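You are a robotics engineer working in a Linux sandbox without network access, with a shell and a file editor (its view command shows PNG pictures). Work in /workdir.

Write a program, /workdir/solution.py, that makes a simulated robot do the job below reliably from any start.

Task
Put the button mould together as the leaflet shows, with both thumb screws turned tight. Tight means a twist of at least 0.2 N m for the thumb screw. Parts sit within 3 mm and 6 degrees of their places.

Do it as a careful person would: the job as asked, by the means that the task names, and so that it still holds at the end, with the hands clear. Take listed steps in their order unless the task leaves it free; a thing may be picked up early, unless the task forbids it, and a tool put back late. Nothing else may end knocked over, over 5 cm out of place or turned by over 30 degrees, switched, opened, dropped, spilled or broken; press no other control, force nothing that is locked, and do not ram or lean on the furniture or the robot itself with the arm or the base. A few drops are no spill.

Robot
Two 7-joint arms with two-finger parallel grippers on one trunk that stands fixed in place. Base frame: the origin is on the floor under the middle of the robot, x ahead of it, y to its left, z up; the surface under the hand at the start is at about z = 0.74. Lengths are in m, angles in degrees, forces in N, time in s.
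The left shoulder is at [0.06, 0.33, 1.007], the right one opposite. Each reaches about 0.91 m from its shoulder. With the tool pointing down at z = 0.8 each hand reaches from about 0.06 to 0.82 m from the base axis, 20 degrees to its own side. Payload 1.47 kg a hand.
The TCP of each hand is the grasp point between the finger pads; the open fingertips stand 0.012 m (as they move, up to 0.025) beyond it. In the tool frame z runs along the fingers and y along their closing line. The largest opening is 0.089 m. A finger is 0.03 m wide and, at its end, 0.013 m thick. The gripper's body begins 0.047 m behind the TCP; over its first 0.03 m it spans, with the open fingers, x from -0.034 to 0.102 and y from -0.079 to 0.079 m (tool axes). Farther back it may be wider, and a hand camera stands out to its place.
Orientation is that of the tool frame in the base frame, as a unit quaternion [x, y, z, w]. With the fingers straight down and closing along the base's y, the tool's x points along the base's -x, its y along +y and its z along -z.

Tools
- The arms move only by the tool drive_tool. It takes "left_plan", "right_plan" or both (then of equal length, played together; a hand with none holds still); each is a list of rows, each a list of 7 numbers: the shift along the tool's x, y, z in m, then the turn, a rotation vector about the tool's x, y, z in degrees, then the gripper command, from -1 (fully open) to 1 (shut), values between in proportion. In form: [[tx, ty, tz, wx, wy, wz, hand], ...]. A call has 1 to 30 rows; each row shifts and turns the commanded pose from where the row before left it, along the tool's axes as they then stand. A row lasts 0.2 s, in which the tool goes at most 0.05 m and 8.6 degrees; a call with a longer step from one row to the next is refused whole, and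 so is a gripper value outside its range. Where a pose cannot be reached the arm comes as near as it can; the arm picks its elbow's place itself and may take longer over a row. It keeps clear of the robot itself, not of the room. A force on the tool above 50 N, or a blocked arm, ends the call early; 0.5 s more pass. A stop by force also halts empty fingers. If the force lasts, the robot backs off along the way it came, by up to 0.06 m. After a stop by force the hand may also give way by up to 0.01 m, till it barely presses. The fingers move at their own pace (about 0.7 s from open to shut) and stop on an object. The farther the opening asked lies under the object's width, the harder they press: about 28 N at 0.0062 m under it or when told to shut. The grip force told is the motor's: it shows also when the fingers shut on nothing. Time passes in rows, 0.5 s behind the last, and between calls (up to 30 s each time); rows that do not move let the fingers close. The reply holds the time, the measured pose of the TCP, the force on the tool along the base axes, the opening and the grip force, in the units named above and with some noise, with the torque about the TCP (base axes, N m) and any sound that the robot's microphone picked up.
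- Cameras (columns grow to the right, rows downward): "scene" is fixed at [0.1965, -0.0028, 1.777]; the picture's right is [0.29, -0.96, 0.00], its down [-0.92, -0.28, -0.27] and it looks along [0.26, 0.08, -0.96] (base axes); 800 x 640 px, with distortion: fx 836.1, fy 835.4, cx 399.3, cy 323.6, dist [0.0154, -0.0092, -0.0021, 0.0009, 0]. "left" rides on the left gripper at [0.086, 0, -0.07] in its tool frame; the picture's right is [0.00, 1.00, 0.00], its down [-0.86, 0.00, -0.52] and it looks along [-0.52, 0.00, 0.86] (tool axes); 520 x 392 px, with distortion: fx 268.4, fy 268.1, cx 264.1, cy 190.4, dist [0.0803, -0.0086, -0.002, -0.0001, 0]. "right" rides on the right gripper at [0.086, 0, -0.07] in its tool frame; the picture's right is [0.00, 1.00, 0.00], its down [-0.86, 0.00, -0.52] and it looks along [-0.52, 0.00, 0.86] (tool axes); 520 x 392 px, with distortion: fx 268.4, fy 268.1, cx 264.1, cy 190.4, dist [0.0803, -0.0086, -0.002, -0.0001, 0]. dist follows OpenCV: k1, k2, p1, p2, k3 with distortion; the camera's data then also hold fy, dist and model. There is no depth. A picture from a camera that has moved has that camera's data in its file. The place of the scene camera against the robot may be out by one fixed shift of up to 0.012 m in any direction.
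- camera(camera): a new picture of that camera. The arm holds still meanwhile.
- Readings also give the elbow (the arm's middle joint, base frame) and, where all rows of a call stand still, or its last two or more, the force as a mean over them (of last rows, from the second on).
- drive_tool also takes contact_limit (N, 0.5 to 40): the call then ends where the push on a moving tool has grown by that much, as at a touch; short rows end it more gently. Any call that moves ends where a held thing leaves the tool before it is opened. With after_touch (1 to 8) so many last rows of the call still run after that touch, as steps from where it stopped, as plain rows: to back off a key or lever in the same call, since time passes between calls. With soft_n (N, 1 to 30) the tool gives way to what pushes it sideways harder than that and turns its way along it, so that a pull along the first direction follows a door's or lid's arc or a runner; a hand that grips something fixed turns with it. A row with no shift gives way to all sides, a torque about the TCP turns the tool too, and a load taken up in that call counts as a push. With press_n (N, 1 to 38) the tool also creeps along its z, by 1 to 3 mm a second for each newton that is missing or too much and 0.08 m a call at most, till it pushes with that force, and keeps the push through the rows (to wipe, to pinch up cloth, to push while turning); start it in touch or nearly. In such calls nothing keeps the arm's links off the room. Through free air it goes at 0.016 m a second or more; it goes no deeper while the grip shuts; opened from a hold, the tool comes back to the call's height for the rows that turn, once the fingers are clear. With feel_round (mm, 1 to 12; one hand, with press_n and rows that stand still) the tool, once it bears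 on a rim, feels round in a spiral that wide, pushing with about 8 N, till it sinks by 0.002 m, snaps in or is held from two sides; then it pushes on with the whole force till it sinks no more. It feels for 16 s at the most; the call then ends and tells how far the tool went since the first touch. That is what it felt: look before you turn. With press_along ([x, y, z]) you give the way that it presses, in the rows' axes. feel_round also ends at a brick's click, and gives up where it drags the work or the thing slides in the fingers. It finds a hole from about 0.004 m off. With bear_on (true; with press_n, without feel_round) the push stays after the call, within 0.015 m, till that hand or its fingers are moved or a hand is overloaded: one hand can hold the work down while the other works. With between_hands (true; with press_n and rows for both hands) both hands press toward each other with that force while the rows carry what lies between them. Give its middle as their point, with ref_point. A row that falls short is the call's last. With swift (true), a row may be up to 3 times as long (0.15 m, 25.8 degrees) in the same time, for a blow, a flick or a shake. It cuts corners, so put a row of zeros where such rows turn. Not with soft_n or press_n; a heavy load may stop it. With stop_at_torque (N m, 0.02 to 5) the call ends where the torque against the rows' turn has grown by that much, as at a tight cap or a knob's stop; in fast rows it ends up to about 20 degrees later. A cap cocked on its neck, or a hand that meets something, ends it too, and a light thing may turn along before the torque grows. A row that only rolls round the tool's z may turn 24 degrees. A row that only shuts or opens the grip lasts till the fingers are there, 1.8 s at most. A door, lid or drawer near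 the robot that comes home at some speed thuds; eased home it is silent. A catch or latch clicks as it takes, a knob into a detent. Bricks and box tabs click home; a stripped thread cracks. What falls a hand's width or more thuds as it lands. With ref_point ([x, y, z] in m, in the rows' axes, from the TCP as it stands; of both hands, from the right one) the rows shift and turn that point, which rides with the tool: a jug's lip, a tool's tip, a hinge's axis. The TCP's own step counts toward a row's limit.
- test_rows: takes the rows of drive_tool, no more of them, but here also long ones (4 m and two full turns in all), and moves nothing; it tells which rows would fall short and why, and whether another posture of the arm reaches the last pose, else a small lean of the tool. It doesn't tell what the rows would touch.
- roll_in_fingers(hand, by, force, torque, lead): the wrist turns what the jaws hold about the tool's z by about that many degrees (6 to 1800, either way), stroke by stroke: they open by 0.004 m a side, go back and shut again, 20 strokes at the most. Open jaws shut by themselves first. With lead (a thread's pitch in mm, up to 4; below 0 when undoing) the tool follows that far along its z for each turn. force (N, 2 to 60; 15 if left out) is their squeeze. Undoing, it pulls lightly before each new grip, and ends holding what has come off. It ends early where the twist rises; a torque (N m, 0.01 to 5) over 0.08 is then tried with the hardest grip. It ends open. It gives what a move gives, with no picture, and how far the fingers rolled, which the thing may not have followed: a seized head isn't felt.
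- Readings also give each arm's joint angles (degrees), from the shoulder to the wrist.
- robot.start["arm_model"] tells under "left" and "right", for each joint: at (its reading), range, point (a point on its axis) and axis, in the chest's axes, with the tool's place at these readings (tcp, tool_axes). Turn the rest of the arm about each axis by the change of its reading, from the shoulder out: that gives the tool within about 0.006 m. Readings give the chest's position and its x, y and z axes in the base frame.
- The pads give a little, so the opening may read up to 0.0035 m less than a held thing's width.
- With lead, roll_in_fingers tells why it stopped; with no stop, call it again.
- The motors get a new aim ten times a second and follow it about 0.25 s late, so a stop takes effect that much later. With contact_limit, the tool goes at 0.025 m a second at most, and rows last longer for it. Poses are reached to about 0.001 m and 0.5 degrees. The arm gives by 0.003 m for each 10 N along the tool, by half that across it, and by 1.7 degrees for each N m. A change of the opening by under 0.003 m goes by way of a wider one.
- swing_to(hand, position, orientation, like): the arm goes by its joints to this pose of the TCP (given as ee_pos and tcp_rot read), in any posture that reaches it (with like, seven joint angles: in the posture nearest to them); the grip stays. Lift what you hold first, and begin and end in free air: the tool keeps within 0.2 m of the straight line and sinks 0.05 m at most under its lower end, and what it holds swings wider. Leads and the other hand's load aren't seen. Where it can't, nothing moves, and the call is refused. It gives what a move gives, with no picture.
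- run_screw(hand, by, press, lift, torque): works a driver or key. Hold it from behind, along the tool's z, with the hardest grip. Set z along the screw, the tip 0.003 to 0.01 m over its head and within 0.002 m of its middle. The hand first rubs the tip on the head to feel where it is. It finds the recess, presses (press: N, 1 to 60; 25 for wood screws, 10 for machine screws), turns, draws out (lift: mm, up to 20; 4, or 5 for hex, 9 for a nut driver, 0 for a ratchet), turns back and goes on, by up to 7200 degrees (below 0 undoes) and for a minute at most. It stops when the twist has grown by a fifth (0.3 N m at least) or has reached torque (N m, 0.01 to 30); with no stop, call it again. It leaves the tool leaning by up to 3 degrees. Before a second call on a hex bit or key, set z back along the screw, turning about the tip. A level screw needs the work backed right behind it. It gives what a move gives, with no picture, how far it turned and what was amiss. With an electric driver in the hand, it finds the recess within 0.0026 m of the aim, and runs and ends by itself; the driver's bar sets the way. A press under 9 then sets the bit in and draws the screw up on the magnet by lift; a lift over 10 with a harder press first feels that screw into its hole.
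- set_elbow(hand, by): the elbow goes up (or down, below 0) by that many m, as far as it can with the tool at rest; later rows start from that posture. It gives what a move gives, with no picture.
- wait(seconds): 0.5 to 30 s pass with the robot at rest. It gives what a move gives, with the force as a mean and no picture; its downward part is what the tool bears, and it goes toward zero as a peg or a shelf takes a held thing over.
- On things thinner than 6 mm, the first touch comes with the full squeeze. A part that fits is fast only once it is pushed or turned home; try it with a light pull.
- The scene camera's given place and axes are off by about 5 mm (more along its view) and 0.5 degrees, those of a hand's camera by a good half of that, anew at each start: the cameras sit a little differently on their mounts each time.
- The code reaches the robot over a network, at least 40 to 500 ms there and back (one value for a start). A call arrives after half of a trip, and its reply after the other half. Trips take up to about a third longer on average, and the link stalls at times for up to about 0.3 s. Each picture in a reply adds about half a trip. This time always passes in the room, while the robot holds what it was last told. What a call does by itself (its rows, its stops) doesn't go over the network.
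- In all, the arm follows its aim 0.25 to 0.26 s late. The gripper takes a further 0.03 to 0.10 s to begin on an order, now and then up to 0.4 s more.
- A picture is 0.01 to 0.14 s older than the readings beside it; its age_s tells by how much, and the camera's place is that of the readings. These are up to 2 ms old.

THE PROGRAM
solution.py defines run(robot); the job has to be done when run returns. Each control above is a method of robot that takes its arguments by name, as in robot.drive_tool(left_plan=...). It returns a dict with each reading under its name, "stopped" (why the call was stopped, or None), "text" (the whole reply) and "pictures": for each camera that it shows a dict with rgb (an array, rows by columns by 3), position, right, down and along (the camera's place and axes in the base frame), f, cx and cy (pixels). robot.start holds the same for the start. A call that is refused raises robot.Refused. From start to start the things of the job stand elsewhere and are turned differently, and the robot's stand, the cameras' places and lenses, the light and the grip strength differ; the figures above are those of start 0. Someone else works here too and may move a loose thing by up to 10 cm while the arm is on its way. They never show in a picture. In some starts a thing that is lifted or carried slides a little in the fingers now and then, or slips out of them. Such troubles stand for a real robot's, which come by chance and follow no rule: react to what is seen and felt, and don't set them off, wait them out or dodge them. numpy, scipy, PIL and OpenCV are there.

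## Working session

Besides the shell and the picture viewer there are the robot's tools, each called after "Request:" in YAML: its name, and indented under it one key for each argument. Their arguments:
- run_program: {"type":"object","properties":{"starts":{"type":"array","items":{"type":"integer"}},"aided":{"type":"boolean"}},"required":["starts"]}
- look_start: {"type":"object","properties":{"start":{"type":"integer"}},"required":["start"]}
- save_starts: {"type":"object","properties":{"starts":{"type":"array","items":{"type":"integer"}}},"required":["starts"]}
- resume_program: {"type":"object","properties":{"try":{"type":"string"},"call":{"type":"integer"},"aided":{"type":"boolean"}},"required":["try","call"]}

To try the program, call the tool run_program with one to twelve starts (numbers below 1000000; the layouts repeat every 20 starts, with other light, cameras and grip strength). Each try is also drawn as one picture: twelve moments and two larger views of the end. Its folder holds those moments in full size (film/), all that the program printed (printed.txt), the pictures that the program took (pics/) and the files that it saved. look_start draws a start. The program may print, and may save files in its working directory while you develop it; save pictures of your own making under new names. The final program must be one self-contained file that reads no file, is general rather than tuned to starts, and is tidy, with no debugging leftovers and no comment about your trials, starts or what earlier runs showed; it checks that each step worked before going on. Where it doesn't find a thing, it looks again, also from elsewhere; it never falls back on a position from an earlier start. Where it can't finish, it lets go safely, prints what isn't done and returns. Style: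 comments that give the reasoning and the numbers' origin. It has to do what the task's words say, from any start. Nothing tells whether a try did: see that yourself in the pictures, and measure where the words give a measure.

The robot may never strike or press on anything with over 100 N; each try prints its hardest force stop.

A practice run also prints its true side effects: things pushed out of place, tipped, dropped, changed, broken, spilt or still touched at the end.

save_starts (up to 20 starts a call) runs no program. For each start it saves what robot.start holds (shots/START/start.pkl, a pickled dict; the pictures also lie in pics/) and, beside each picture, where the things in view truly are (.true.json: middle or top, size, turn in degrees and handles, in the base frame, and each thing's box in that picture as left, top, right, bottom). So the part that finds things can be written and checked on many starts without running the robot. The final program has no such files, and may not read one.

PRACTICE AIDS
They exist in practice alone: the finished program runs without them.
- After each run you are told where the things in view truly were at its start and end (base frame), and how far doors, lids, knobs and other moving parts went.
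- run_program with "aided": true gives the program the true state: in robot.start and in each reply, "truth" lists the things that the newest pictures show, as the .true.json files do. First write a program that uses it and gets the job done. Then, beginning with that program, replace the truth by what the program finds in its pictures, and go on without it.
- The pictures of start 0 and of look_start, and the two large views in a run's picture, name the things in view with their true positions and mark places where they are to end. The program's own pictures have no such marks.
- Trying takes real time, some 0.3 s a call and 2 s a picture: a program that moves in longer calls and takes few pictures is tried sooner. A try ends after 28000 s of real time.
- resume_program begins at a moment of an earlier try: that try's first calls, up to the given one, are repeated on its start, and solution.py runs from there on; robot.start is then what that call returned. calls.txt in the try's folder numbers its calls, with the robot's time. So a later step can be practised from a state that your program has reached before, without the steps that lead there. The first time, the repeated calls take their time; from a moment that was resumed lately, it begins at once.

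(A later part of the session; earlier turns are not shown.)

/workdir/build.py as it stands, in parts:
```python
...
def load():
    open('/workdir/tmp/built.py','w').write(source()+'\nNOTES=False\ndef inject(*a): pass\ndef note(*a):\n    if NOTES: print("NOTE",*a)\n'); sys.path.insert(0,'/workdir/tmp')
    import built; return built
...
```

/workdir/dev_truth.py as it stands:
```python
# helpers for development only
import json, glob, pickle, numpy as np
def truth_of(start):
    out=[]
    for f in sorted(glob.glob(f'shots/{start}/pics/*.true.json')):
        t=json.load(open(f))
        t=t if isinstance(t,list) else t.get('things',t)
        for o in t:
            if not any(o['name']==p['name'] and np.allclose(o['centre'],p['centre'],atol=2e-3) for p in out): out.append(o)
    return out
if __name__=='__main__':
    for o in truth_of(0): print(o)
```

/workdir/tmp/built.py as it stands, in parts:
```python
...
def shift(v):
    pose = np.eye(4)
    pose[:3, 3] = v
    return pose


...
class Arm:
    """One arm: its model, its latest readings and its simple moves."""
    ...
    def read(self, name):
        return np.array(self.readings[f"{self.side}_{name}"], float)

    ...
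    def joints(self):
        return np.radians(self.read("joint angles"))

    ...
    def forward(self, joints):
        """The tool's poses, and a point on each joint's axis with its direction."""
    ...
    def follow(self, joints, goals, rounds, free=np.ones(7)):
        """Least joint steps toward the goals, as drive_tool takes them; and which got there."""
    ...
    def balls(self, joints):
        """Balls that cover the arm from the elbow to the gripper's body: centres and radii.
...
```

```bash
cd /workdir; cat harness.py tmp/inject.py tmp/pick1.py dev_log.py dev_world.py tmp/plan_all.py tmp/ed.py tmp/pics.py; ls runs; ls runs/015* | head -30
```

```text
# ================================================================ development only
import pickle, sys, time, traceback
np.set_printoptions(suppress=True, precision=2, linewidth=200)
LOG = []

class Spy:
    def __init__(s, robot): s.r = robot; s.start = robot.start; s.Refused = robot.Refused; s.n = 0; s.f = open('trace.txt', 'w')
    def __getattr__(s, name):
        def call(**k):
            try: r = getattr(s.r, name)(**k)
            except s.Refused as e:
                print('  REFUSED', name, e, file=s.f, flush=True); raise
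            s.n += 1
            LOG.append(dict(name=name, args=k, reply=dict(r), n=s.n))
            if name != 'camera':
                h = k.get('hand') or ('left' if 'left_plan' in k else 'right')
                opts = {a: (np.round(b, 2).tolist() if isinstance(b, list) else b) for a, b in k.items() if not a.endswith('_plan') and a not in ('position', 'orientation', 'hand', 'like', 'press_along')}
                print(f"  #{s.n} {name} {h} t={r['time']}", np.array(r[h + '_ee_pos']) * 1000, 'F', r[h + '_force'], 'o', r[h + '_opening'], opts, '|', r['stopped'] or '', {a: b for a, b in r.items() if 'sound' in a or 'hear' in a or 'first touch' in a or 'rolled' in a} or '', file=s.f, flush=True)
            else: print(f"  #{s.n} camera {k['camera']}", file=s.f, flush=True)
            return r
        return call

def note(*a):
    print('NOTE', *a, file=SPY.f, flush=True)

def inject(*a): pass

_run = run
def run(robot):
    global SPY
    SPY = Spy(robot); t = time.time()
    try: _run(SPY)
    except Exception: traceback.print_exc(file=sys.stdout)
    pickle.dump([dict(name='start', reply=dict(robot.start), n=0)] + LOG, open('log.pkl', 'wb'))
    print('calls', SPY.n, 'sim', max([e['reply'].get('time', 0) for e in LOG] + [0]), 'real', round(time.time() - t), 'cpu', round(time.process_time()))

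# ---- drop tests
import random
COUNT = {}
def inject(job, thing, take, leave, depth):
    global RNG, DROPS
    if not COUNT:
        RNG = random.Random(str(job.robot.start['left_ee_pos']) + str(job.robot.start['right_force']))
        DROPS = PICK(RNG)
        print('drops', DROPS)
    name = thing.name.split()[-1]; COUNT[name] = COUNT.get(name, 0) + 1
    if (name, COUNT[name]) not in DROPS: return
    arm, share = take.arm, DROPS[name, COUNT[name]]
    arm.rise(min(share, 1) * (take.high[2, 3] - arm.pose[2, 3]))
    if share > 1:
        q = arm.joints + (share - 1) * (leave.joints - arm.joints)
        job.swing(arm, q, arm.forward(q[None])[0][0])
    arm.fingers(arm.opening + .005); arm.fingers(0)
    note('INJECTED', name, share)
    job.look(arm)
    raise Trouble(f'test drop of the {name}')
def PICK(r):
    first = r.choice(['core', 'pin', 'pillar', 'pillar'])
    d = {(first, 1 if first == 'pin' else r.randint(1, 4)): round(r.uniform(.4, 1), 2), ('spring', r.randint(1, 4)): round(r.uniform(.4, 1), 2)}
    d[r.choice([('plate', 1), ('screw', 2)])] = round(r.uniform(.4, 1), 2)
    return d
import pickle, sys, types, re, numpy as np
sys.path.insert(0,'/workdir')
import build; S=build.load()
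def logviews(run):
    """arms (mount zero) and a View for each picture of a logged run"""
    L=pickle.load(open(f'/workdir/runs/{run}/log.pkl','rb'))
    if L[0]['name']=='start': r=L[0]['reply']; L=L[1:]
    else: r=pickle.load(open(f'/workdir/shots/{run.split("start")[1]}/start.pkl','rb'))
    rob=types.SimpleNamespace(start=r); rd=dict(r)
    arms={h:S.Arm(rob,rd,h) for h in('left','right')}; out=[]
    for e in L:
        r=e['reply']
        if e['name']=='camera':
            h=e['args']['camera']
            if h=='scene': continue
            v=S.View(arms[h],r['pictures'][h],arms['right' if h=='left' else 'left']); v.n=e['n']; v.truth=r.get('truth'); v.opening=arms[h].opening; v.rd=dict(rd); out.append(v)
        else: rd.update({k:v for k,v in r.items() if k.startswith(('left_','right_'))})
    return arms,out
def bgr(v): return np.ascontiguousarray(v.rgb[...,::-1].astype(np.uint8))
def show(v):
    c=v.cues; im=np.zeros(v.rgb.shape)
    for k,col in dict(mat=(0,90,0),pale=(150,150,150),copper=(0,110,255),blue=(255,60,0),black=(200,0,200)).items(): im+=c[k][...,None]*col
    im[v.clear==0]=im[v.clear==0]*.3+30
    return np.clip(im,0,255).astype(np.uint8)
from dev_log import *
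from built import *
from dev_truth import truth_of
import os, json
os.chdir('/workdir')
np.set_printoptions(precision=2,suppress=True,linewidth=200)
def P(p): return f"({p[0,3]*1000:.1f},{p[1,3]*1000:.1f},{np.degrees(np.arctan2(p[1,0],p[0,0])):.1f})"
def world(run):
    """calibrated views and the room's blocks of a logged run (first 12 pictures)"""
    arms,V=logviews(run); room=Room(list(arms.values())); f=f'tmp/world_{run}.pkl'
    if os.path.exists(f):
        d=pickle.load(open(f,'rb'))
        for h,a in arms.items(): a.mount=d['mount'][h]
        room.front,room.wall,room.neighbour,room.leaflet=d['lim']; room.blocks={b:d['blocks'][b.name] for b in (BASE,PLATE,RACK,STAND) if b.name in d['blocks']}
        return room,V
    find_limits(room,V[:6]); find_block(room,V[:6],BASE)
    for a in arms.values(): fit([v for v in V[:12] if v.arm is a],BASE,room.blocks[BASE],SLIDE_AND_TURN,.008,calibrate=True)
    room.blocks[BASE],_=fit(V[6:12],BASE,room.blocks[BASE],SLIDE_AND_TURN,.002)
    for b in (PLATE,RACK,STAND): find_block(room,V[:6],b)
    pickle.dump(dict(mount={h:a.mount for h,a in arms.items()},lim=(room.front,room.wall,room.neighbour,room.leaflet),blocks={b.name:p for b,p in room.blocks.items()}),open(f,'wb'))
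    return room,V
NAMES={'copper core':CORE,'die spring':SPRING,'guide pillar':PILLAR,'brass locating pin':PIN,'thumb screw':SCREW}
def truth(start):
    T=truth_of(start%20+20)
    for o in truth_of(start%20):
        if not any(o['name']==p['name'] and np.allclose(o['centre'],p['centre'],atol=6e-3) for p in T): T.append(o)
    return T
RUNS=[f'012_start{s}' for s in (23,24,25,26,29,30,34,35)]
import re,glob
def calibrated(run):
    """views of a full run with the mounts from its trace"""
    arms,V=logviews(run)
    for m in re.finditer(r'NOTE calibrated (\w+) \d+ \S+ \[(.*?)\]',open(f'runs/{run}/trace.txt').read()): arms[m[1]].mount=np.array(m[2].split(),float)/1000
    return arms,V
def crop(v,centre,marks=(),r=45,k=4):
    c=v.project(centre[None])[0].round().astype(int); im=cv2.copyMakeBorder(bgr(v),99,99,99,99,0)
    im=cv2.resize(im[c[1]-r+99:c[1]+r+99,c[0]-r+99:c[0]+r+99],None,fx=k,fy=k,interpolation=cv2.INTER_CUBIC)
    for pts,col in marks:
        for p in (v.project(pts)-c+r+.5)*k: cv2.circle(im,tuple(p.round().astype(int)),1,col,-1)
    return im
def sheet(ims,name,cols=4):
    ims=list(ims)
    while len(ims)%cols: ims.append(0*ims[0])
    cv2.imwrite(name,np.vstack([np.hstack(ims[i:i+cols]) for i in range(0,len(ims),cols)]))
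def stock_room(run,upto=None):
    """room and first-pass views of a full run"""
    arms,V=calibrated(run); room=Room(list(arms.values())); T=open(f'runs/{run}/trace.txt').read()
    last=int(re.findall(r'#(\d+) camera',T.split('NOTE stock')[0])[-1]); V=[v for v in V if v.n<=last]
    find_limits(room,V[:4]); find_block(room,V[:4],BASE); room.blocks[BASE],_=fit(V[4:10],BASE,room.blocks[BASE],SLIDE_AND_TURN,.008)
    return room,V[10:]
"""Runs the whole job on the kinematic stand-in with true places instead of pictures."""
import sys; sys.path.insert(0,'/workdir')
from dev_world import *
import built as B, fake, time
def layout(job,s):
    T=truth(s); room=job.room
    pil=sorted([o for o in T if o['name']=='guide pillar'],key=lambda o:o['centre'][1])
    pl=next(o for o in T if o['name']=='stripper plate'); pin=next(o for o in T if 'pin' in o['name'])
    bx,by=BASES[s%20]
    room.front,room.wall,room.neighbour=bx-.14,by+.492,by-.51
    room.leaflet=shift((bx+.255,by+.02,BENCH))
    room.blocks={BASE:shift((bx,by,.78)),PLATE:shift((*pl['centre'][:2],.762))@turn(Z,pl['yaw']+90),STAND:shift((*pin['centre'][:2],.78))@turn(Z,pin['yaw']-90),
      RACK:shift((*np.mean([o['centre'][:2] for o in pil],0),.758))@turn(Z,pil[0]['yaw']-90)@shift((.028,0,0))}
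    room.rest=carry(room.blocks[PLATE],REST)
    for o in T:
        k=NAMES.get(o['name'])
        if k: room.loose.append(Part(k,lying_pose(k,shift(o['centre'])@turn(Z,o['yaw']-90)) if k is SCREW else shift((*o['centre'][:2],BENCH))))
    back=max(p.middle[0]+.05 for p in room.loose if abs(p.middle[1]-by)<.22); room.leaflet[0,3]=max(room.leaflet[0,3],back)
BASES={0:(.44,-.01),1:(.54,-.01),2:(.39,.04),3:(.39,-.01),4:(.54,-.01),5:(.34,.04),6:(.34,-.01),7:(.39,-.01),8:(.44,.09),9:(.34,.04),10:(.54,-.01),11:(.34,-.01),12:(.44,.04),13:(.44,-.01),14:(.39,-.01),15:(.54,-.01),16:(.39,-.01),17:(.34,-.01),18:(.44,-.01),19:(.44,-.01)}
class J(B.Job):
    def explore(self):
        layout(self,self.s)
        self.make_room()
    def take_stock(self): pass
    def check(self,arm,thing,pose,doubt): return pose
    def look(self,arm): return 1
    def seen_at(self,views,thing,seat): return seat
B.Arm.holds=lambda s,t:True
B.fit=lambda views,thing,pose,*a,**k:(pose,1.)
notes=[]
_move=B.Carrier.move
def move(self,thing,take,leave,depth=0.):
    notes.append(('move',f"{thing.name.split()[-1][:3]}{thing.width*1000:.0f}{take.arm.side[0].upper()}{180-lean_of(take.low):.0f}/{180-lean_of(leave.low):.0f}:{take.cost+leave.cost:.0f}"+('' if depth else '*'),180-lean_of(take.low)>1 or take.cost+leave.cost>3 or not depth)); return _move(self,thing,take,leave,depth)
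B.Carrier.move=move
B.note=lambda *a: notes.append(a)
if __name__=='__main__':
  for s in map(int,sys.argv[1:]):
    notes.clear(); t=time.time(); job=J(fake.Fake(B,s)); job.s=s
    res=job.assemble()
    print(s,res[:1] or 'ok',round(time.time()-t),' '.join(n[1] for n in notes if n[0]=='move' and n[2]),flush=True)
def edit(p,*pairs):
    p='/workdir/'+p; s=open(p).read()
    for a,b in pairs:
        assert s.count(a)==1,(p,a,s.count(a)); s=s.replace(a,b)
    open(p,'w').write(s)
"""pics.py out run:n run:n ... -> montage of logged pictures"""
import sys,pickle,cv2,numpy as np
out=sys.argv[1]; ims=[]; cache={}
cols=3
for a in sys.argv[2:]:
    run,ns=a.split(':'); 
    if run not in cache: cache[run]={e['n']:e for e in pickle.load(open(f'/workdir/runs/{run}/log.pkl','rb'))}
    for n in ns.split(','):
        e=cache[run][int(n)]; im=np.ascontiguousarray(e['reply']['pictures'][e['args']['camera']]['rgb'][...,::-1]); im=cv2.resize(im,(520,392))
        cv2.putText(im,f'{run} #{n}',(4,16),0,.5,(0,255,255),1); ims.append(im)
while len(ims)%cols: ims.append(0*ims[0])
cv2.imwrite(out,np.vstack([np.hstack(ims[i:i+cols]) for i in range(0,len(ims),cols)]))
002_start0
003_start0
004_start0
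005_start0
006_start0
007_start0
008_start0
009_start0
011_start1
011_start11
011_start17
011_start2
012_start23
012_start24
012_start25
012_start26
012_start29
012_start30
012_start34
012_start35
013_start0
013_start1
013_start10
013_start11
013_start13
013_start17
013_start2
013_start3
013_start4
013_start5
013_start7
013_start8
014_start1
014_start11
014_start12
014_start14
014_start15
014_start16
014_start17
014_start18
014_start19
014_start22
014_start6
014_start9
015_start40
015_start41
015_start43
015_start44
015_start45
015_start47
015_start48
015_start50
015_start53
015_start57
015_start58
015_start59
runs/015_start40:
calls.txt
film
film.png
log.pkl
pics
printed.txt
solution.py
trace.txt

runs/015_start41:
calls.txt
film
film.png
log.pkl
pics
printed.txt
solution.py
trace.txt

runs/015_start43:
calls.txt
film
film.png
log.pkl
pics
printed.txt
solution.py
trace.txt
```

```bash
cd /workdir; cat runs/015_start40/printed.txt; grep -n "NOTE limits\|NOTE base\|TROUBLE\|blocked" runs/015_start40/trace.txt | cut -c1-250 | head -20; grep -n -B14 -m1 "blocked" runs/015_start40/trace.txt | cut -c1-260
```

```text
drops {('pillar', 3): 0.89, ('spring', 4): 0.6, ('screw', 2): 0.93}
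While fitting core 4: the fingers met something on their way round the core.
While fitting core 4: the fingers met something on their way round the core.
While fitting core 4: the fingers met something on their way round the core.
While fitting core 4: the fingers met something on their way round the core.
While fitting core 4: the fingers met something on their way round the core.
Not done: fitting core 4, fitting locating pin 1, fitting pillar 1, fitting pillar 2, fitting pillar 3, fitting pillar 4, fitting spring 1, fitting spring 2, fitting spring 3, fitting spring 4, fitting the stripper plate, fitting thumb screw 1, fitting thumb screw 2, tightening screw 1, tightening screw 2, trying screw 1 again, the final check.
calls 219 sim 452.2 real 819 cpu 155
14:NOTE limits 0.30400000000000016 -0.5209999999999999 0.484000000000001 [ 0.73 -0.  ] 0.9150611758232117
30:NOTE base [439.83  -9.85 780.  ] 0.9968210717529519
155:  #118 drive_tool left t=216.0 [475.5 403.7 831.1] F [-0.1, 0.4, -0.9] o 0.0491 {'contact_limit': 8} | stopped in row 3 (left hand): the arm was blocked; the commanded pose is now the measured one 
156:NOTE TROUBLE the fingers met something on their way round the core
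190:  #142 drive_tool left t=269.1 [474.8 414.2 830.5] F [-0.5, -0.8, 0.6] o 0.0488 {'contact_limit': 8} | stopped in row 2 (left hand): the arm was blocked (forearm on something outside); the commanded pose is now the measured one 
191:NOTE TROUBLE the fingers met something on their way round the core
225:  #166 drive_tool left t=329.1 [475.6 405.1 831.5] F [0.0, 0.0, -0.1] o 0.0488 {'contact_limit': 8} | stopped in row 3 (left hand): the arm was blocked (forearm on something outside); the commanded pose is now the measured one 
226:NOTE TROUBLE the fingers met something on their way round the core
260:  #190 drive_tool left t=388.0 [475.4 404.6 831.5] F [0.0, -0.6, 0.2] o 0.0488 {'contact_limit': 8} | stopped in row 3 (left hand): the arm was blocked (forearm on something outside); the commanded pose is now the measured one 
261:NOTE TROUBLE the fingers met something on their way round the core
295:  #214 drive_tool left t=444.0 [474.5 415.  831.5] F [0.8, -0.2, 0.6] o 0.0487 {'contact_limit': 8} | stopped in row 2 (left hand): the arm was blocked (forearm on something outside); the commanded pose is now the measured one 
296:NOTE TROUBLE the fingers met something on their way round the core
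141-NOTE left over [ 1.09 -0.01  0.5 ]
142-  #109 drive_tool left t=203.7 [417.2  21.2 814.3] F [-0.3, -0.1, 0.0] o 0.0352 {} |  
143-  #110 drive_tool left t=204.9 [417.3  21.  834.3] F [0.6, -0.1, 0.5] o 0.0352 {} |  
144-  #111 camera left
145-  #112 drive_tool left t=206.4 [417.4  22.2 928.7] F [-0.1, 0.5, -0.3] o 0.0352 {} |  
146-NOTE seat core 1 [0.   0.   0.51] 0.0 0.7
147-NOTE plan core left [(15, 0.9, 49), (15, 0.7, 35)]
148-  #113 drive_tool left t=209.2 [417.4  21.8 928.7] F [0.7, -0.8, 0.1] o 0.0491 {} |  
149-  #114 swing_to left t=211.6 [474.5 413.3 931.5] F [-1.2, -0.4, 0.5] o 0.0491 {} |  
150-  #115 camera left
151-NOTE check core [475.69 417.4  740.  ] [-0.4  -0.27  0.  ] 0.88
152-  #116 drive_tool left t=213.5 [474.7 414.  841.4] F [0.0, -0.2, -0.7] o 0.0491 {} |  
153-  #117 camera left
154-NOTE check core [475.29 417.12 740.  ] [-0.15  0.95  0.  ] 0.79
155:  #118 drive_tool left t=216.0 [475.5 403.7 831.1] F [-0.1, 0.4, -0.9] o 0.0491 {'contact_limit': 8} | stopped in row 3 (left hand): the arm was blocked; the commanded pose is now the measured one 
```

View /workdir/runs/015_start40/film.png

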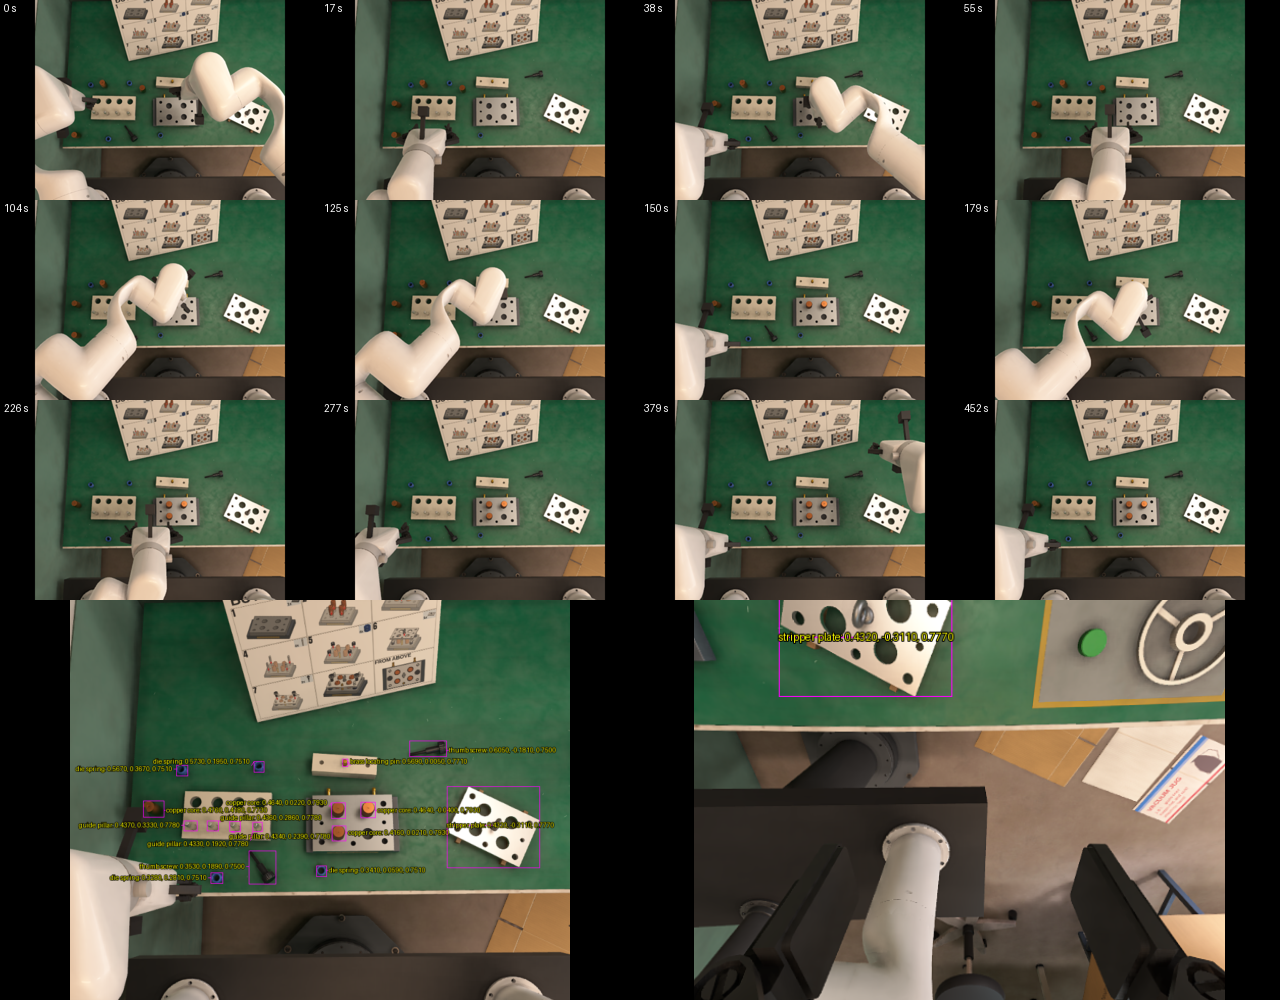

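```bash
cd /workdir; cat > tmp/t36.py <<'E'
import sys; sys.path.insert(0,'/workdir')
from dev_world import *
run='015_start40'
L={e['n']:e for e in pickle.load(open(f'runs/{run}/log.pkl','rb'))}
r=L[0]['reply']; rob=types.SimpleNamespace(start=r); rd=dict(r); a=Arm(rob,rd,'left')
for n in (114,116,118,140,142,166,214):
    e=L[n]['reply']
    if 'left_joint angles' not in e: continue
    q=np.radians(e['left_joint angles']); c,rad=a.balls(q[None])
    print(n,np.degrees(q),e['left_ee_pos'],e['left_elbow']); print('  ymax',(c[0,:,1]+rad)*1000); print('  z',c[0,:,2]*1000);print('  x',c[0,:,0]*1000)
    print(e['text'][:300])
E
python3 tmp/t36.py
```

```text
114 [ -63.2  -18.    55.4  136.2    1.4   48.3 -114.3] [0.4745, 0.4133, 0.9315] [0.0725, 0.2554, 1.2926]
  ymax [305.08 371.91 353.12 324.73 339.3  373.82 419.89 444.43 387.   348.72 390.02 399.98 409.93 419.89]
  z [1294.91 1312.72 1343.17 1297.82 1263.93 1242.73 1217.07 1176.34 1162.23 1152.83 1202.24 1163.59 1124.93 1086.28]
  x [ 70.28  59.49 143.72 197.31 243.96 277.77 318.5  373.77 383.92 390.68 456.43 459.03 461.63 464.22]
time: 211.6
left_ee_pos: [0.4745, 0.4133, 0.9315]
left_tcp_rot: [-0.602, 0.788, 0.08, 0.102]
left_force: [-1.2, -0.4, 0.5]
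left_ft_torque: [0.0, 0.03, 0.0]
left_opening: 0.0491
left_gripper_force: 0.0
left_joint angles: [-63.2, -18.0, 55.4, 136.2, 1.4, 48.3, -114.3]
left_elbow: [0.0725, 0.2554, 1.29
116 [-77.5   0.4  70.6 141.5 -25.2  35.2 -91.7] [0.4747, 0.414, 0.8414] [0.1153, 0.3379, 1.3025]
  ymax [388.4  457.89 445.59 403.1  405.28 428.97 462.06 472.24 415.83 378.22 389.95 399.91 409.88 419.85]
  z [1299.9  1299.45 1314.38 1267.64 1220.59 1189.14 1151.15 1094.97 1079.47 1069.14 1112.25 1073.61 1034.97  996.33]
  x [112.28 103.85 193.43 235.86 272.87 310.38 355.16 397.23 383.9  375.01 455.47 458.22 460.97 463.71]
time: 213.5
left_ee_pos: [0.4747, 0.414, 0.8414]
left_tcp_rot: [-0.603, 0.787, 0.079, 0.104]
left_force: [0.0, -0.2, -0.7]
left_ft_torque: [-0.02, 0.0, 0.0]
left_opening: 0.0491
left_gripper_force: 0.0
left_joint angles: [-77.5, 0.4, 70.6, 141.5, -25.2, 35.2, -91.7]
left_elbow: [0.1153, 0.3379, 1.30
118 [-77.3   5.6  72.  141.3 -36.3  36.6 -81.6] [0.4755, 0.4037, 0.8311] [0.1197, 0.3605, 1.2965]
  ymax [412.77 482.16 468.69 421.06 418.03 435.45 461.09 465.51 412.93 377.88 373.76 384.7  395.63 406.56]
  z [1297.05 1290.55 1305.46 1261.9  1214.17 1182.78 1144.84 1087.75 1070.97 1059.78 1099.56 1061.2  1022.83  984.46]
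  x [118.26 111.7  201.09 241.65 277.99 320.04 370.11 410.54 387.   371.31 454.2  457.14 460.07 463.  ]
time: 216.0
left_ee_pos: [0.4755, 0.4037, 0.8311]
left_tcp_rot: [-0.6, 0.787, 0.086, 0.114]
left_force: [-0.1, 0.4, -0.9]
left_ft_torque: [-0.01, -0.03, 0.03]
left_opening: 0.0491
left_gripper_force: 0.0
left_joint angles: [-77.3, 5.6, 72.0, 141.3, -36.3, 36.6, -81.6]
left_elbow: [0.1197, 0.3605, 1.
140 [-80.3   1.   73.4 141.4 -26.9  35.4 -90.3] [0.4749, 0.4144, 0.8408] [0.1137, 0.3397, 1.3015]
  ymax [391.44 460.92 448.77 405.81 407.52 430.58 462.93 472.59 416.63 379.33 388.86 399.12 409.37 419.62]
  z [1299.72 1298.56 1313.67 1267.35 1220.28 1189.02 1151.24 1095.   1079.07 1068.44 1111.25 1072.69 1034.13  995.56]
  x [112.7  104.26 193.84 236.29 273.31 311.49 357.07 399.04 384.38 374.6  455.52 458.3  461.08 463.86]
time: 267.6
left_ee_pos: [0.4749, 0.4144, 0.8408]
left_tcp_rot: [-0.603, 0.786, 0.08, 0.106]
left_force: [0.5, -0.5, 0.4]
left_ft_torque: [-0.04, -0.04, 0.02]
left_opening: 0.0488
left_gripper_force: 0.1
left_joint angles: [-80.3, 1.0, 73.4, 141.4, -26.9, 35.4, -90.3]
left_elbow: [0.1137, 0.3397, 1.
142 [-78.    5.9  70.8 141.2 -34.9  35.9 -84.1] [0.4748, 0.4142, 0.8305] [0.1148, 0.3653, 1.2971]
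  ymax [416.05 485.15 474.74 428.27 426.24 445.23 472.73 478.18 424.12 388.09 389.01 399.17 409.32 419.48]
  z [1296.7  1289.91 1304.75 1261.33 1213.55 1181.59 1142.97 1085.92 1070.2  1059.72 1100.3  1061.71 1023.12  984.53]
  x [118.04 109.17 199.05 241.04 277.33 317.94 366.34 406.94 386.19 372.35 454.95 457.72 460.49 463.26]
time: 269.1
left_ee_pos: [0.4748, 0.4142, 0.8305]
left_tcp_rot: [-0.604, 0.786, 0.08, 0.106]
left_force: [-0.5, -0.8, 0.6]
left_ft_torque: [0.02, 0.04, -0.03]
left_opening: 0.0488
left_gripper_force: 0.1
left_joint angles: [-78.0, 5.9, 70.8, 141.2, -34.9, 35.9, -84.1]
left_elbow: [0.1148, 0.3653, 1.
166 [-77.7   5.7  72.5 141.2 -37.   36.8 -80.9] [0.4756, 0.4051, 0.8315] [0.1194, 0.3659, 1.2941]
  ymax [413.22 482.6  469.03 421.25 418.08 435.22 460.51 464.79 412.58 377.77 372.52 383.69 394.86 406.04]
  z [1297.01 1290.38 1305.51 1262.12 1214.47 1183.33 1145.67 1088.65 1071.52 1060.09 1099.79 1061.5  1023.21  984.92]
  x [118.18 111.74 201.08 241.66 278.1  320.51 371.   411.51 387.42 371.37 454.24 457.26 460.28 463.31]
time: 329.1
left_ee_pos: [0.4756, 0.4051, 0.8315]
left_tcp_rot: [-0.601, 0.786, 0.089, 0.116]
left_force: [0.0, 0.0, -0.1]
left_ft_torque: [0.01, -0.01, 0.01]
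left_opening: 0.0488
left_gripper_force: 0.1
left_joint angles: [-77.7, 5.7, 72.5, 141.2, -37.0, 36.8, -80.9]
left_elbow: [0.1194, 0.3659, 1.
214 [-79.4   5.8  72.  141.  -33.9  36.2 -85.4] [0.4745, 0.415, 0.8315] [0.1211, 0.3662, 1.2979]
  ymax [415.88 484.96 474.87 428.65 426.84 446.28 474.29 479.96 425.41 389.04 391.83 401.77 411.7  421.64]
  z [1296.89 1290.16 1305.51 1262.27 1214.7  1182.73 1144.12 1087.35 1071.99 1061.75 1102.41 1063.76 1025.1   986.44]
  x [117.2  108.1  197.94 240.36 276.93 317.25 365.31 406.33 386.63 373.5  456.02 458.64 461.26 463.88]
time: 444.0
left_ee_pos: [0.4745, 0.415, 0.8315]
left_tcp_rot: [-0.602, 0.788, 0.079, 0.103]
left_force: [0.8, -0.2, 0.6]
left_ft_torque: [0.01, -0.02, 0.0]
left_opening: 0.0487
left_gripper_force: 0.1
left_joint angles: [-79.4, 5.8, 72.0, 141.0, -33.9, 36.2, -85.4]
left_elbow: [0.1211, 0.3662, 1.29
```

```bash
cd /workdir; cat > tmp/t37.py <<'E'
import sys; sys.path.insert(0,'/workdir')
from dev_world import *
rows=[]
for run in sorted(os.listdir('runs')):
    if run[:3] not in('013','014','015'): continue
    L=pickle.load(open(f'runs/{run}/log.pkl','rb'))
    r=L[0]['reply']; rob=types.SimpleNamespace(start=r); rd=dict(r); A={h:Arm(rob,rd,h) for h in('left','right')}
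    if not rows: print(r['arm_model']['left']['range'])
    for e in L[1:]:
        if e['name']=='camera': continue
        h=e['args'].get('hand') or ('left' if 'left_plan' in e['args'] else 'right'); a=A[h]
        q0,p0=a.joints,a.pose
        rd.update({k:v for k,v in e['reply'].items() if k.startswith(('left_','right_'))})
        if e['name']!='drive_tool': continue
        q1,p1=a.joints,a.pose
        if np.linalg.norm((p1-p0)[:3,3])<.015: continue
        q=q0[None]; f0=a.forward(q)[0][0]; f1=a.forward(q1[None])[0][0]
        for s in (.25,.5,.75,1): q,_=a.follow(q,(f0+s*(f1-f0))[None],4)
        d=np.linalg.norm(a.balls(q)[0][0,1]-a.balls(q1[None])[0][0,1])
        rows.append((d,run,e['n'],h,np.degrees(q0),np.degrees(q1),np.degrees(q[0]),p0[:3,3],p1[:3,3]))
pickle.dump(rows,open('tmp/drift.pkl','wb'))
d=np.array([r[0] for r in rows]); print(len(d),np.percentile(d,[50,90,95,99,100])*1000)
for r in sorted(rows,key=lambda r:-r[0])[:45]: print(round(r[0]*1000),r[1],r[2],r[3][0],r[4].round().astype(int),r[5].round().astype(int),r[6].round().astype(int),(r[8]*1000).round().astype(int),round((r[8]-r[7])[2]*1000))
E
python3 tmp/t37.py
```

```text
[[-175.0, 175.0], [-116.0, 118.0], [-175.0, 175.0], [-3.0, 181.0], [-175.0, 175.0], [-95.0, 178.0], [-175.0, 175.0]]
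4476 [ 0.23  1.41  3.8   6.05 14.87]
15 015_start50 93 l [-86 -12  78 143  19  41 142] [-115  -14  108  145   24   33  138] [-119  -11  112  145   20   32  141] [444 392 794] -44
12 015_start48 551 l [  1   6  18 130 -35  22  53] [ 15  19   1 129 -58  11  75] [  8  19   8 128 -62  13  78] [573 157 808] -96
10 014_start18 452 r [ 24  -8  -4 168 -46   7  62] [ 40 -36 -12 165 -23  38  43] [ 37 -36  -9 165 -20  38  41] [ 344 -189  893] 113
10 015_start40 216 l [-79   6  72 141 -34  36 -85] [ -67  -15   60  139   -1   43 -112] [ -71  -17   63  139    2   43 -114] [474 416 904] 73
10 013_start3 391 l [ 15   6  19 125 -37  56 114] [ 23  17  10 127 -45  46 123] [ 16  17  17 127 -47  47 125] [495 148 805] -89
9 014_start14 340 l [-25 -28  56 167  40  37 -36] [-26 -19  58 168  37  27 -34] [-29 -20  61 168  39  28 -35] [309 230 771] -23
9 014_start17 363 l [ -64  -29   56  147   13   48 -110] [-93 -16  88 152   2  27 -96] [-93 -14  88 152  -2  27 -94] [414 420 797] -101
8 015_start53 330 l [-100  -12   95  152   26   29  -13] [-68 -32  55 144  30  59 -18] [-66 -31  54 144  29  58 -17] [411 386 907] 126
8 014_start15 219 l [  18    7   -6  115    1   58 -125] [  11   14    1  121    0   45 -124] [  18   14   -5  121    2   45 -126] [543 224 846] -84
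8 014_start18 284 l [ 29   6  -5 123   1  52 -37] [ 24  17   1 127   0  36 -36] [ 29  17  -4 127   2  36 -38] [496 136 794] -101
7 015_start40 144 l [-78   6  71 141 -35  36 -84] [ -67  -16   60  139    0   43 -112] [ -70  -17   63  139    2   43 -114] [474 414 905] 75
7 013_start3 294 l [ 29   5   8 127  -1  48 -52] [ 36  12   1 130  -1  38 -53] [ 29  12   7 130  -3  38 -51] [429  55 811] -68
7 014_start9 292 l [ 41   7   7 123  -2  50 139] [ 47  15   1 126   0  39 138] [ 41  15   7 126  -2  39 140] [380 -26 812] -72
7 014_start14 73 r [  42    6  -18  149 -103   10  -56] [  51  -20  -22  157  -56   25 -105] [  48  -20  -19  157  -54   24 -106] [ 411 -142  893] 112
7 014_start17 90 l [  7  10  -5 113   1  57   1] [  2  17   0 118   0  45   3] [  7  17  -5 118   2  45   1] [566 307 838] -82
7 013_start0 270 l [  17   16   -2  109    1   55 -106] [  14   25    1  114   -1   41 -104] [  17   25   -2  114    1   41 -106] [573 194 794] -102
7 014_start14 150 l [ -58   -9  108  147    0   19 -143] [ -37   -5   85  146   -8   23 -138] [ -36   -4   84  146  -11   23 -136] [364  20 838] 20
7 013_start13 397 r [  0   7   6 119  -1  54  17] [  5  14   1 123   0  43  16] [  0  14   6 123  -2  43  17] [ 546 -278  832] -75
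7 014_start22 113 l [   2    9   -5  114    1   57 -154] [  -3   15    0  120    0   45 -153] [   2   15   -5  120    2   45 -155] [560 358 840] -78
7 015_start53 364 r [  0   7   6 119  -1  54  17] [  6  14   1 123   0  43  17] [  0  14   6 123  -2  43  18] [ 545 -277  832] -78
7 014_start16 123 l [  53   11   -3  124    0   44 -114] [  48   15    2  126   -2   39 -113] [  53   15   -3  126    1   39 -115] [366 -41 813] -35
7 013_start1 206 l [ 15   4  -6 118   1  57 -69] [  9  12   1 124   0  45 -68] [ 15  12  -6 123   2  45 -70] [535 246 848] -83
7 015_start47 44 l [ 17   8   6 131  -2  41  -4] [ 23  14   1 132   0  35  -6] [ 17  14   6 132  -2  35  -5] [475 148 792] -45
7 014_start1 192 l [  9   6   7 116  -1  58  -2] [ 15  12   0 122   0  45  -3] [  9  13   7 122  -2  45  -1] [531 201 850] -80
7 013_start10 197 l [ 11  10  -4 111   1  59 -47] [  6  16   1 117  -1  47 -46] [ 11  16  -4 117   1  47 -48] [567 270 850] -80
7 014_start12 564 r [ 21   0  11 157 -88  15 119] [ 37 -26   2 162 -37  28  72] [ 34 -26   5 162 -35  28  70] [ 364 -130  895] 112
7 015_start43 302 l [ 29   3   7 124  -1  53 -53] [ 36  12   1 130  -1  38 -53] [ 30  13   7 130  -3  38 -51] [429  56 810] -96
7 014_start19 166 l [  7   8  -5 115   1  57   1] [  2  15   0 120   0  44   2] [  7  15  -5 120   2  44   1] [559 313 838] -81
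7 014_start17 371 l [-102  -16   97  153    1   24  -95] [ -62  -29   54  147   11   48 -108] [ -61  -28   53  147    9   47 -107] [411 421 899] 116
7 014_start18 72 l [ 10   5  18 135  -3  40   0] [ 16  11  11 136  -3  33   0] [ 10  11  18 136  -6  33   2] [442 127 794] -44
7 015_start53 247 l [ 23  11  -4 114   1  55 -57] [ 19  21   0 120   0  39 -56] [ 22  21  -3 120   2  39 -58] [538 168 796] -110
6 014_start19 427 l [ 10  -3  19 133   2  50 102] [ 17  10  11 138  -3  33 106] [ 10  10  18 138  -5  33 107] [434 125 794] -102
6 015_start47 356 l [ 48   9   6 116  -1  55 -50] [ 53  18   2 122   0  40 -50] [ 48  18   6 122  -3  40 -49] [349 -76 810] -96
6 014_start1 171 r [ 23  44  -2  58   1  78 -56] [ 22  48   1  69  -1  63 -55] [ 23  48  -2  69   2  63 -56] [679 -75 835] -101
6 015_start57 353 l [ -74  -28   56  142   28   58 -113] [-105   -6   91  150   13   31  -99] [-105   -5   91  150   10   31  -97] [413 424 794] -111
6 015_start43 355 l [ -3  -4   7 132   0  52  79] [  5   9  -1 138   0  33  79] [ -3   9   7 138  -2  33  80] [481 301 793] -112
6 013_start2 74 l [ 34   4   8 120  -1  55 -77] [ 41  11   2 125   0  44 -77] [ 35  11   8 125  -2  44 -76] [415   7 845] -73
6 015_start59 374 l [ 46  15   4 109  -1  56 126] [ 50  23   0 114   0  42 125] [ 47  23   3 114  -2  42 126] [401 -75 810] -96
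6 015_start59 275 l [ 37  10  -4 116   1  54 108] [ 33  19   0 121   0  40 108] [ 37  19  -4 121   2  40 107] [481  56 809] -96
6 015_start58 73 l [ 31   9   6 112  -1  59  -6] [ 37  14   1 116   0  50  -7] [ 32  14   6 116  -2  50  -6] [465  19 874] -55
6 015_start59 411 l [ -1   6   6 129  30  22 -51] [ -3  20  10 128  50  10 -73] [ -6  21  13 129  47   9 -70] [605 282 804] -99
6 013_start1 229 l [ 10   4  -6 119   1  57 -45] [  4  11   0 124  -1  45 -44] [ 10  11  -6 124   1  45 -45] [538 294 849] -81
6 014_start6 113 l [  8  11   4 111   0  57 117] [ 12  18  -1 116   0  46 117] [  9  18   3 116  -2  46 118] [564 226 838] -80
6 014_start19 132 l [ 32  10   6 113  -1  57  -7] [ 37  16   1 118  -1  46  -7] [ 32  16   6 118  -2  46  -6] [464  20 848] -71
6 014_start15 242 l [  12   10   -4  125    1   44 -114] [   7   16    0  127    0   38 -114] [  11   16   -4  127    2   38 -116] [532 270 805] -43
```

```bash
cd /workdir; cat > tmp/t38.py <<'E'
import sys; sys.path.insert(0,'/workdir')
from dev_world import *
run='015_start40'
L={e['n']:e for e in pickle.load(open(f'runs/{run}/log.pkl','rb'))}
r=L[0]['reply']; rob=types.SimpleNamespace(start=r); rd=dict(r); a=Arm(rob,rd,'left')
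q0=np.radians(L[114]['reply']['left_joint angles'])[None]; hi=a.forward(q0)[0]
print([ (k,np.round(v,1)) for k,v in L[114]['args'].items() if k=='like'])
for drop in (.09,.1,.135):
  lo=shift(-drop*Z)@hi
  for n,rounds in ((2,5),(3,3),(4,3),(6,2),(8,2),(20,3)):
    q=q0; ys=[]
    for s in np.arange(1,n+1)/n:
        q,ok=a.follow(q,hi+s*(lo-hi),rounds); c,rad=a.balls(q); ys.append((c[0,:,1]+rad).max())
    print(drop,n,ok,np.degrees(q[0]).round(),np.round(np.array(ys)*1000)[-3:])
E
python3 tmp/t38.py
```

```text
[('like', array([ -68.3,  -20.8,   60. ,  136.2,    5.7,   48.4, -117.6]))]
0.09 2 [ True] [-79.   1.  72. 141. -26.  36. -91.] [453. 473.]
0.09 3 [False] [-78.   1.  72. 141. -26.  36. -91.] [450. 458. 473.]
0.09 4 [False] [-78.   1.  71. 141. -26.  36. -91.] [453. 461. 473.]
0.09 6 [False] [-78.   1.  71. 141. -26.  36. -91.] [458. 464. 473.]
0.09 8 [False] [-77.   1.  70. 141. -26.  36. -91.] [461. 466. 473.]
0.09 20 [ True] [-76.   1.  69. 141. -25.  36. -91.] [467. 470. 472.]
0.1 2 [ True] [-80.   6.  73. 141. -35.  37. -84.] [455. 488.]
0.1 3 [False] [-79.   6.  72. 141. -34.  36. -85.] [450. 460. 486.]
0.1 4 [False] [-79.   6.  71. 141. -34.  36. -85.] [455. 464. 485.]
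0.1 6 [False] [-78.   6.  71. 141. -34.  36. -85.] [460. 469. 484.]
0.1 8 [False] [-77.   5.  70. 141. -33.  36. -86.] [464. 471. 483.]
0.1 20 [ True] [-76.   5.  68. 141. -33.  36. -86.] [472. 475. 480.]
0.135 2 [ True] [-66.  14.  58. 140. -48.  36. -74.] [461. 521.]
0.135 3 [False] [-73.  18.  65. 140. -53.  38. -71.] [453. 473. 539.]
0.135 4 [False] [-71.  17.  63. 140. -51.  37. -72.] [461. 489. 533.]
0.135 6 [False] [-71.  17.  63. 140. -51.  37. -72.] [473. 511. 533.]
0.135 8 [False] [-70.  16.  61. 140. -50.  37. -73.] [487. 513. 529.]
0.135 20 [ True] [-68.  15.  60. 140. -49.  36. -73.] [511. 518. 525.]
```

```bash
cd /workdir; cat > tmp/t39.py <<'E'
import sys; sys.path.insert(0,'/workdir')
from dev_world import *
rows=[]
for run in sorted(os.listdir('runs')):
    if run[:3] not in('014','015'): continue
    L=pickle.load(open(f'runs/{run}/log.pkl','rb'))
    r=L[0]['reply']; rob=types.SimpleNamespace(start=r); rd=dict(r); A={h:Arm(rob,rd,h) for h in('left','right')}
    wall=float(re.search(r'NOTE limits \S+ \S+ (\S+)',open(f'runs/{run}/trace.txt').read())[1]); least=(9,0)
    for e in L[1:]:
        if e['name']=='camera': continue
        h=e['args'].get('hand') or ('left' if 'left_plan' in e['args'] else 'right'); a=A[h]
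        rd.update({k:v for k,v in e['reply'].items() if k.startswith(('left_','right_'))})
        c,rad=a.balls(a.joints[None]); g=wall-(c[0,:,1]+rad).max()
        if e['n']>12: least=min(least,(g,e['n']))
        if e['name']!='swing_to': continue
        like=np.radians(e['args']['like'])
        d=np.linalg.norm(a.balls(like[None])[0][0,1]-c[0,1])
        rows.append((d,run,e['n'],h,np.degrees(like),np.degrees(a.joints)))
    print(run,round(wall,3),round(least[0]*1000),least[1])
d=np.array([r[0] for r in rows]); print(len(d),np.percentile(d,[50,90,95,99,100])*1000)
for r in sorted(rows,key=lambda r:-r[0])[:25]: print(round(r[0]*1000),r[1],r[2],r[3][0],r[4].round().astype(int),r[5].round().astype(int))
E
python3 tmp/t39.py
```

```text
014_start1 0.481 22 349
014_start11 0.481 14 35
014_start12 0.538 31 272
014_start14 0.478 15 30
014_start15 0.478 17 304
014_start16 0.478 12 31
014_start17 0.484 6 35
014_start18 0.481 26 145
014_start19 0.481 18 503
014_start22 0.529 11 351
014_start6 0.487 9 35
014_start9 0.532 15 306
015_start40 0.484 -1 142
015_start41 0.478 18 386
015_start43 0.472 6 133
015_start44 0.484 25 474
015_start45 0.532 13 295
015_start47 0.487 23 136
015_start48 0.583 8 438
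015_start50 0.484 21 96
015_start53 0.481 23 278
015_start57 0.487 -7 353
015_start58 0.484 29 143
015_start59 0.478 18 365
2608 [  2.2    4.78   6.05  13.81 107.23]
107 015_start41 49 l [32 25  0 90  0 65  1] [ 26   4   6 118   0  58   2]
98 015_start48 338 l [ 36  13   0 111   0  57  -9] [ -5  21   0 100   0  59  -5]
78 014_start1 123 l [39 25  0 92  0 63 -6] [ 19  36   0  75   0  69 -11]
25 014_start14 133 l [ -71  -38   60  145   23   55 -119] [ -67  -34   56  145   17   53 -115]
22 015_start57 351 l [ -79  -32   60  142   32   60 -116] [ -74  -28   56  142   28   58 -113]
22 014_start17 361 l [ -68  -33   60  147   18   49 -113] [ -64  -29   56  147   13   48 -110]
20 014_start17 35 l [110 -30 -25 128 -39  96 121] [102 -29 -19 129 -37  93 119]
20 015_start57 325 r [ 58 -79   0 158 -26  85  57] [ 55 -80   1 158 -24  83  54]
20 014_start17 27 r [ 60 -79   0 158 -27  86  58] [ 56 -80   1 158 -24  84  56]
20 015_start57 113 r [ 58 -79   0 158 -26  85  57] [ 55 -80   1 158 -24  83  54]
19 015_start57 438 r [ 58 -79   0 158 -26  85  57] [ 55 -80   1 158 -24  83  55]
18 015_start57 26 r [ 58 -79   0 158 -26  85  57] [ 55 -80   1 158 -24  83  55]
18 014_start17 263 l [110 -30 -25 128 -39  96 121] [103 -29 -20 129 -37  94 119]
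17 015_start40 210 l [ -68  -21   60  136    6   48 -118] [ -63  -18   55  136    1   48 -114]
17 014_start6 338 r [ 49 -52 -40 159 -33  68  59] [ 46 -50 -37 160 -30  67  57]
17 015_start53 322 l [-73 -36  60 143  35  62 -23] [-71 -33  58 144  32  60 -20]
17 015_start40 114 l [ -68  -21   60  136    6   48 -118] [ -63  -18   55  136    1   48 -114]
17 014_start17 273 r [ 60 -79   0 158 -27  86  58] [ 57 -80   1 158 -25  84  56]
17 014_start17 331 l [-60 -46  40 158  20  76 -40] [-56 -44  37 158  18  75 -38]
16 015_start40 138 l [ -68  -21   60  136    6   48 -118] [ -64  -18   56  136    2   48 -115]
16 015_start48 286 l [ -89  -17   60  137   18   53 -131] [ -83  -14   55  137   14   52 -128]
15 014_start6 32 l [-45 -78   0 156  30  93 -71] [-42 -78  -1 156  29  91 -69]
15 014_start11 366 r [ 52 -51 -40 159 -33  68  14] [ 50 -49 -38 159 -30  66  12]
15 014_start14 75 r [ 77 -36 -40 137 -23  73 -43] [ 73 -34 -37 137 -21  72 -45]
14 015_start40 162 l [ -68  -21   60  136    6   48 -118] [ -64  -18   56  136    2   48 -115]
```

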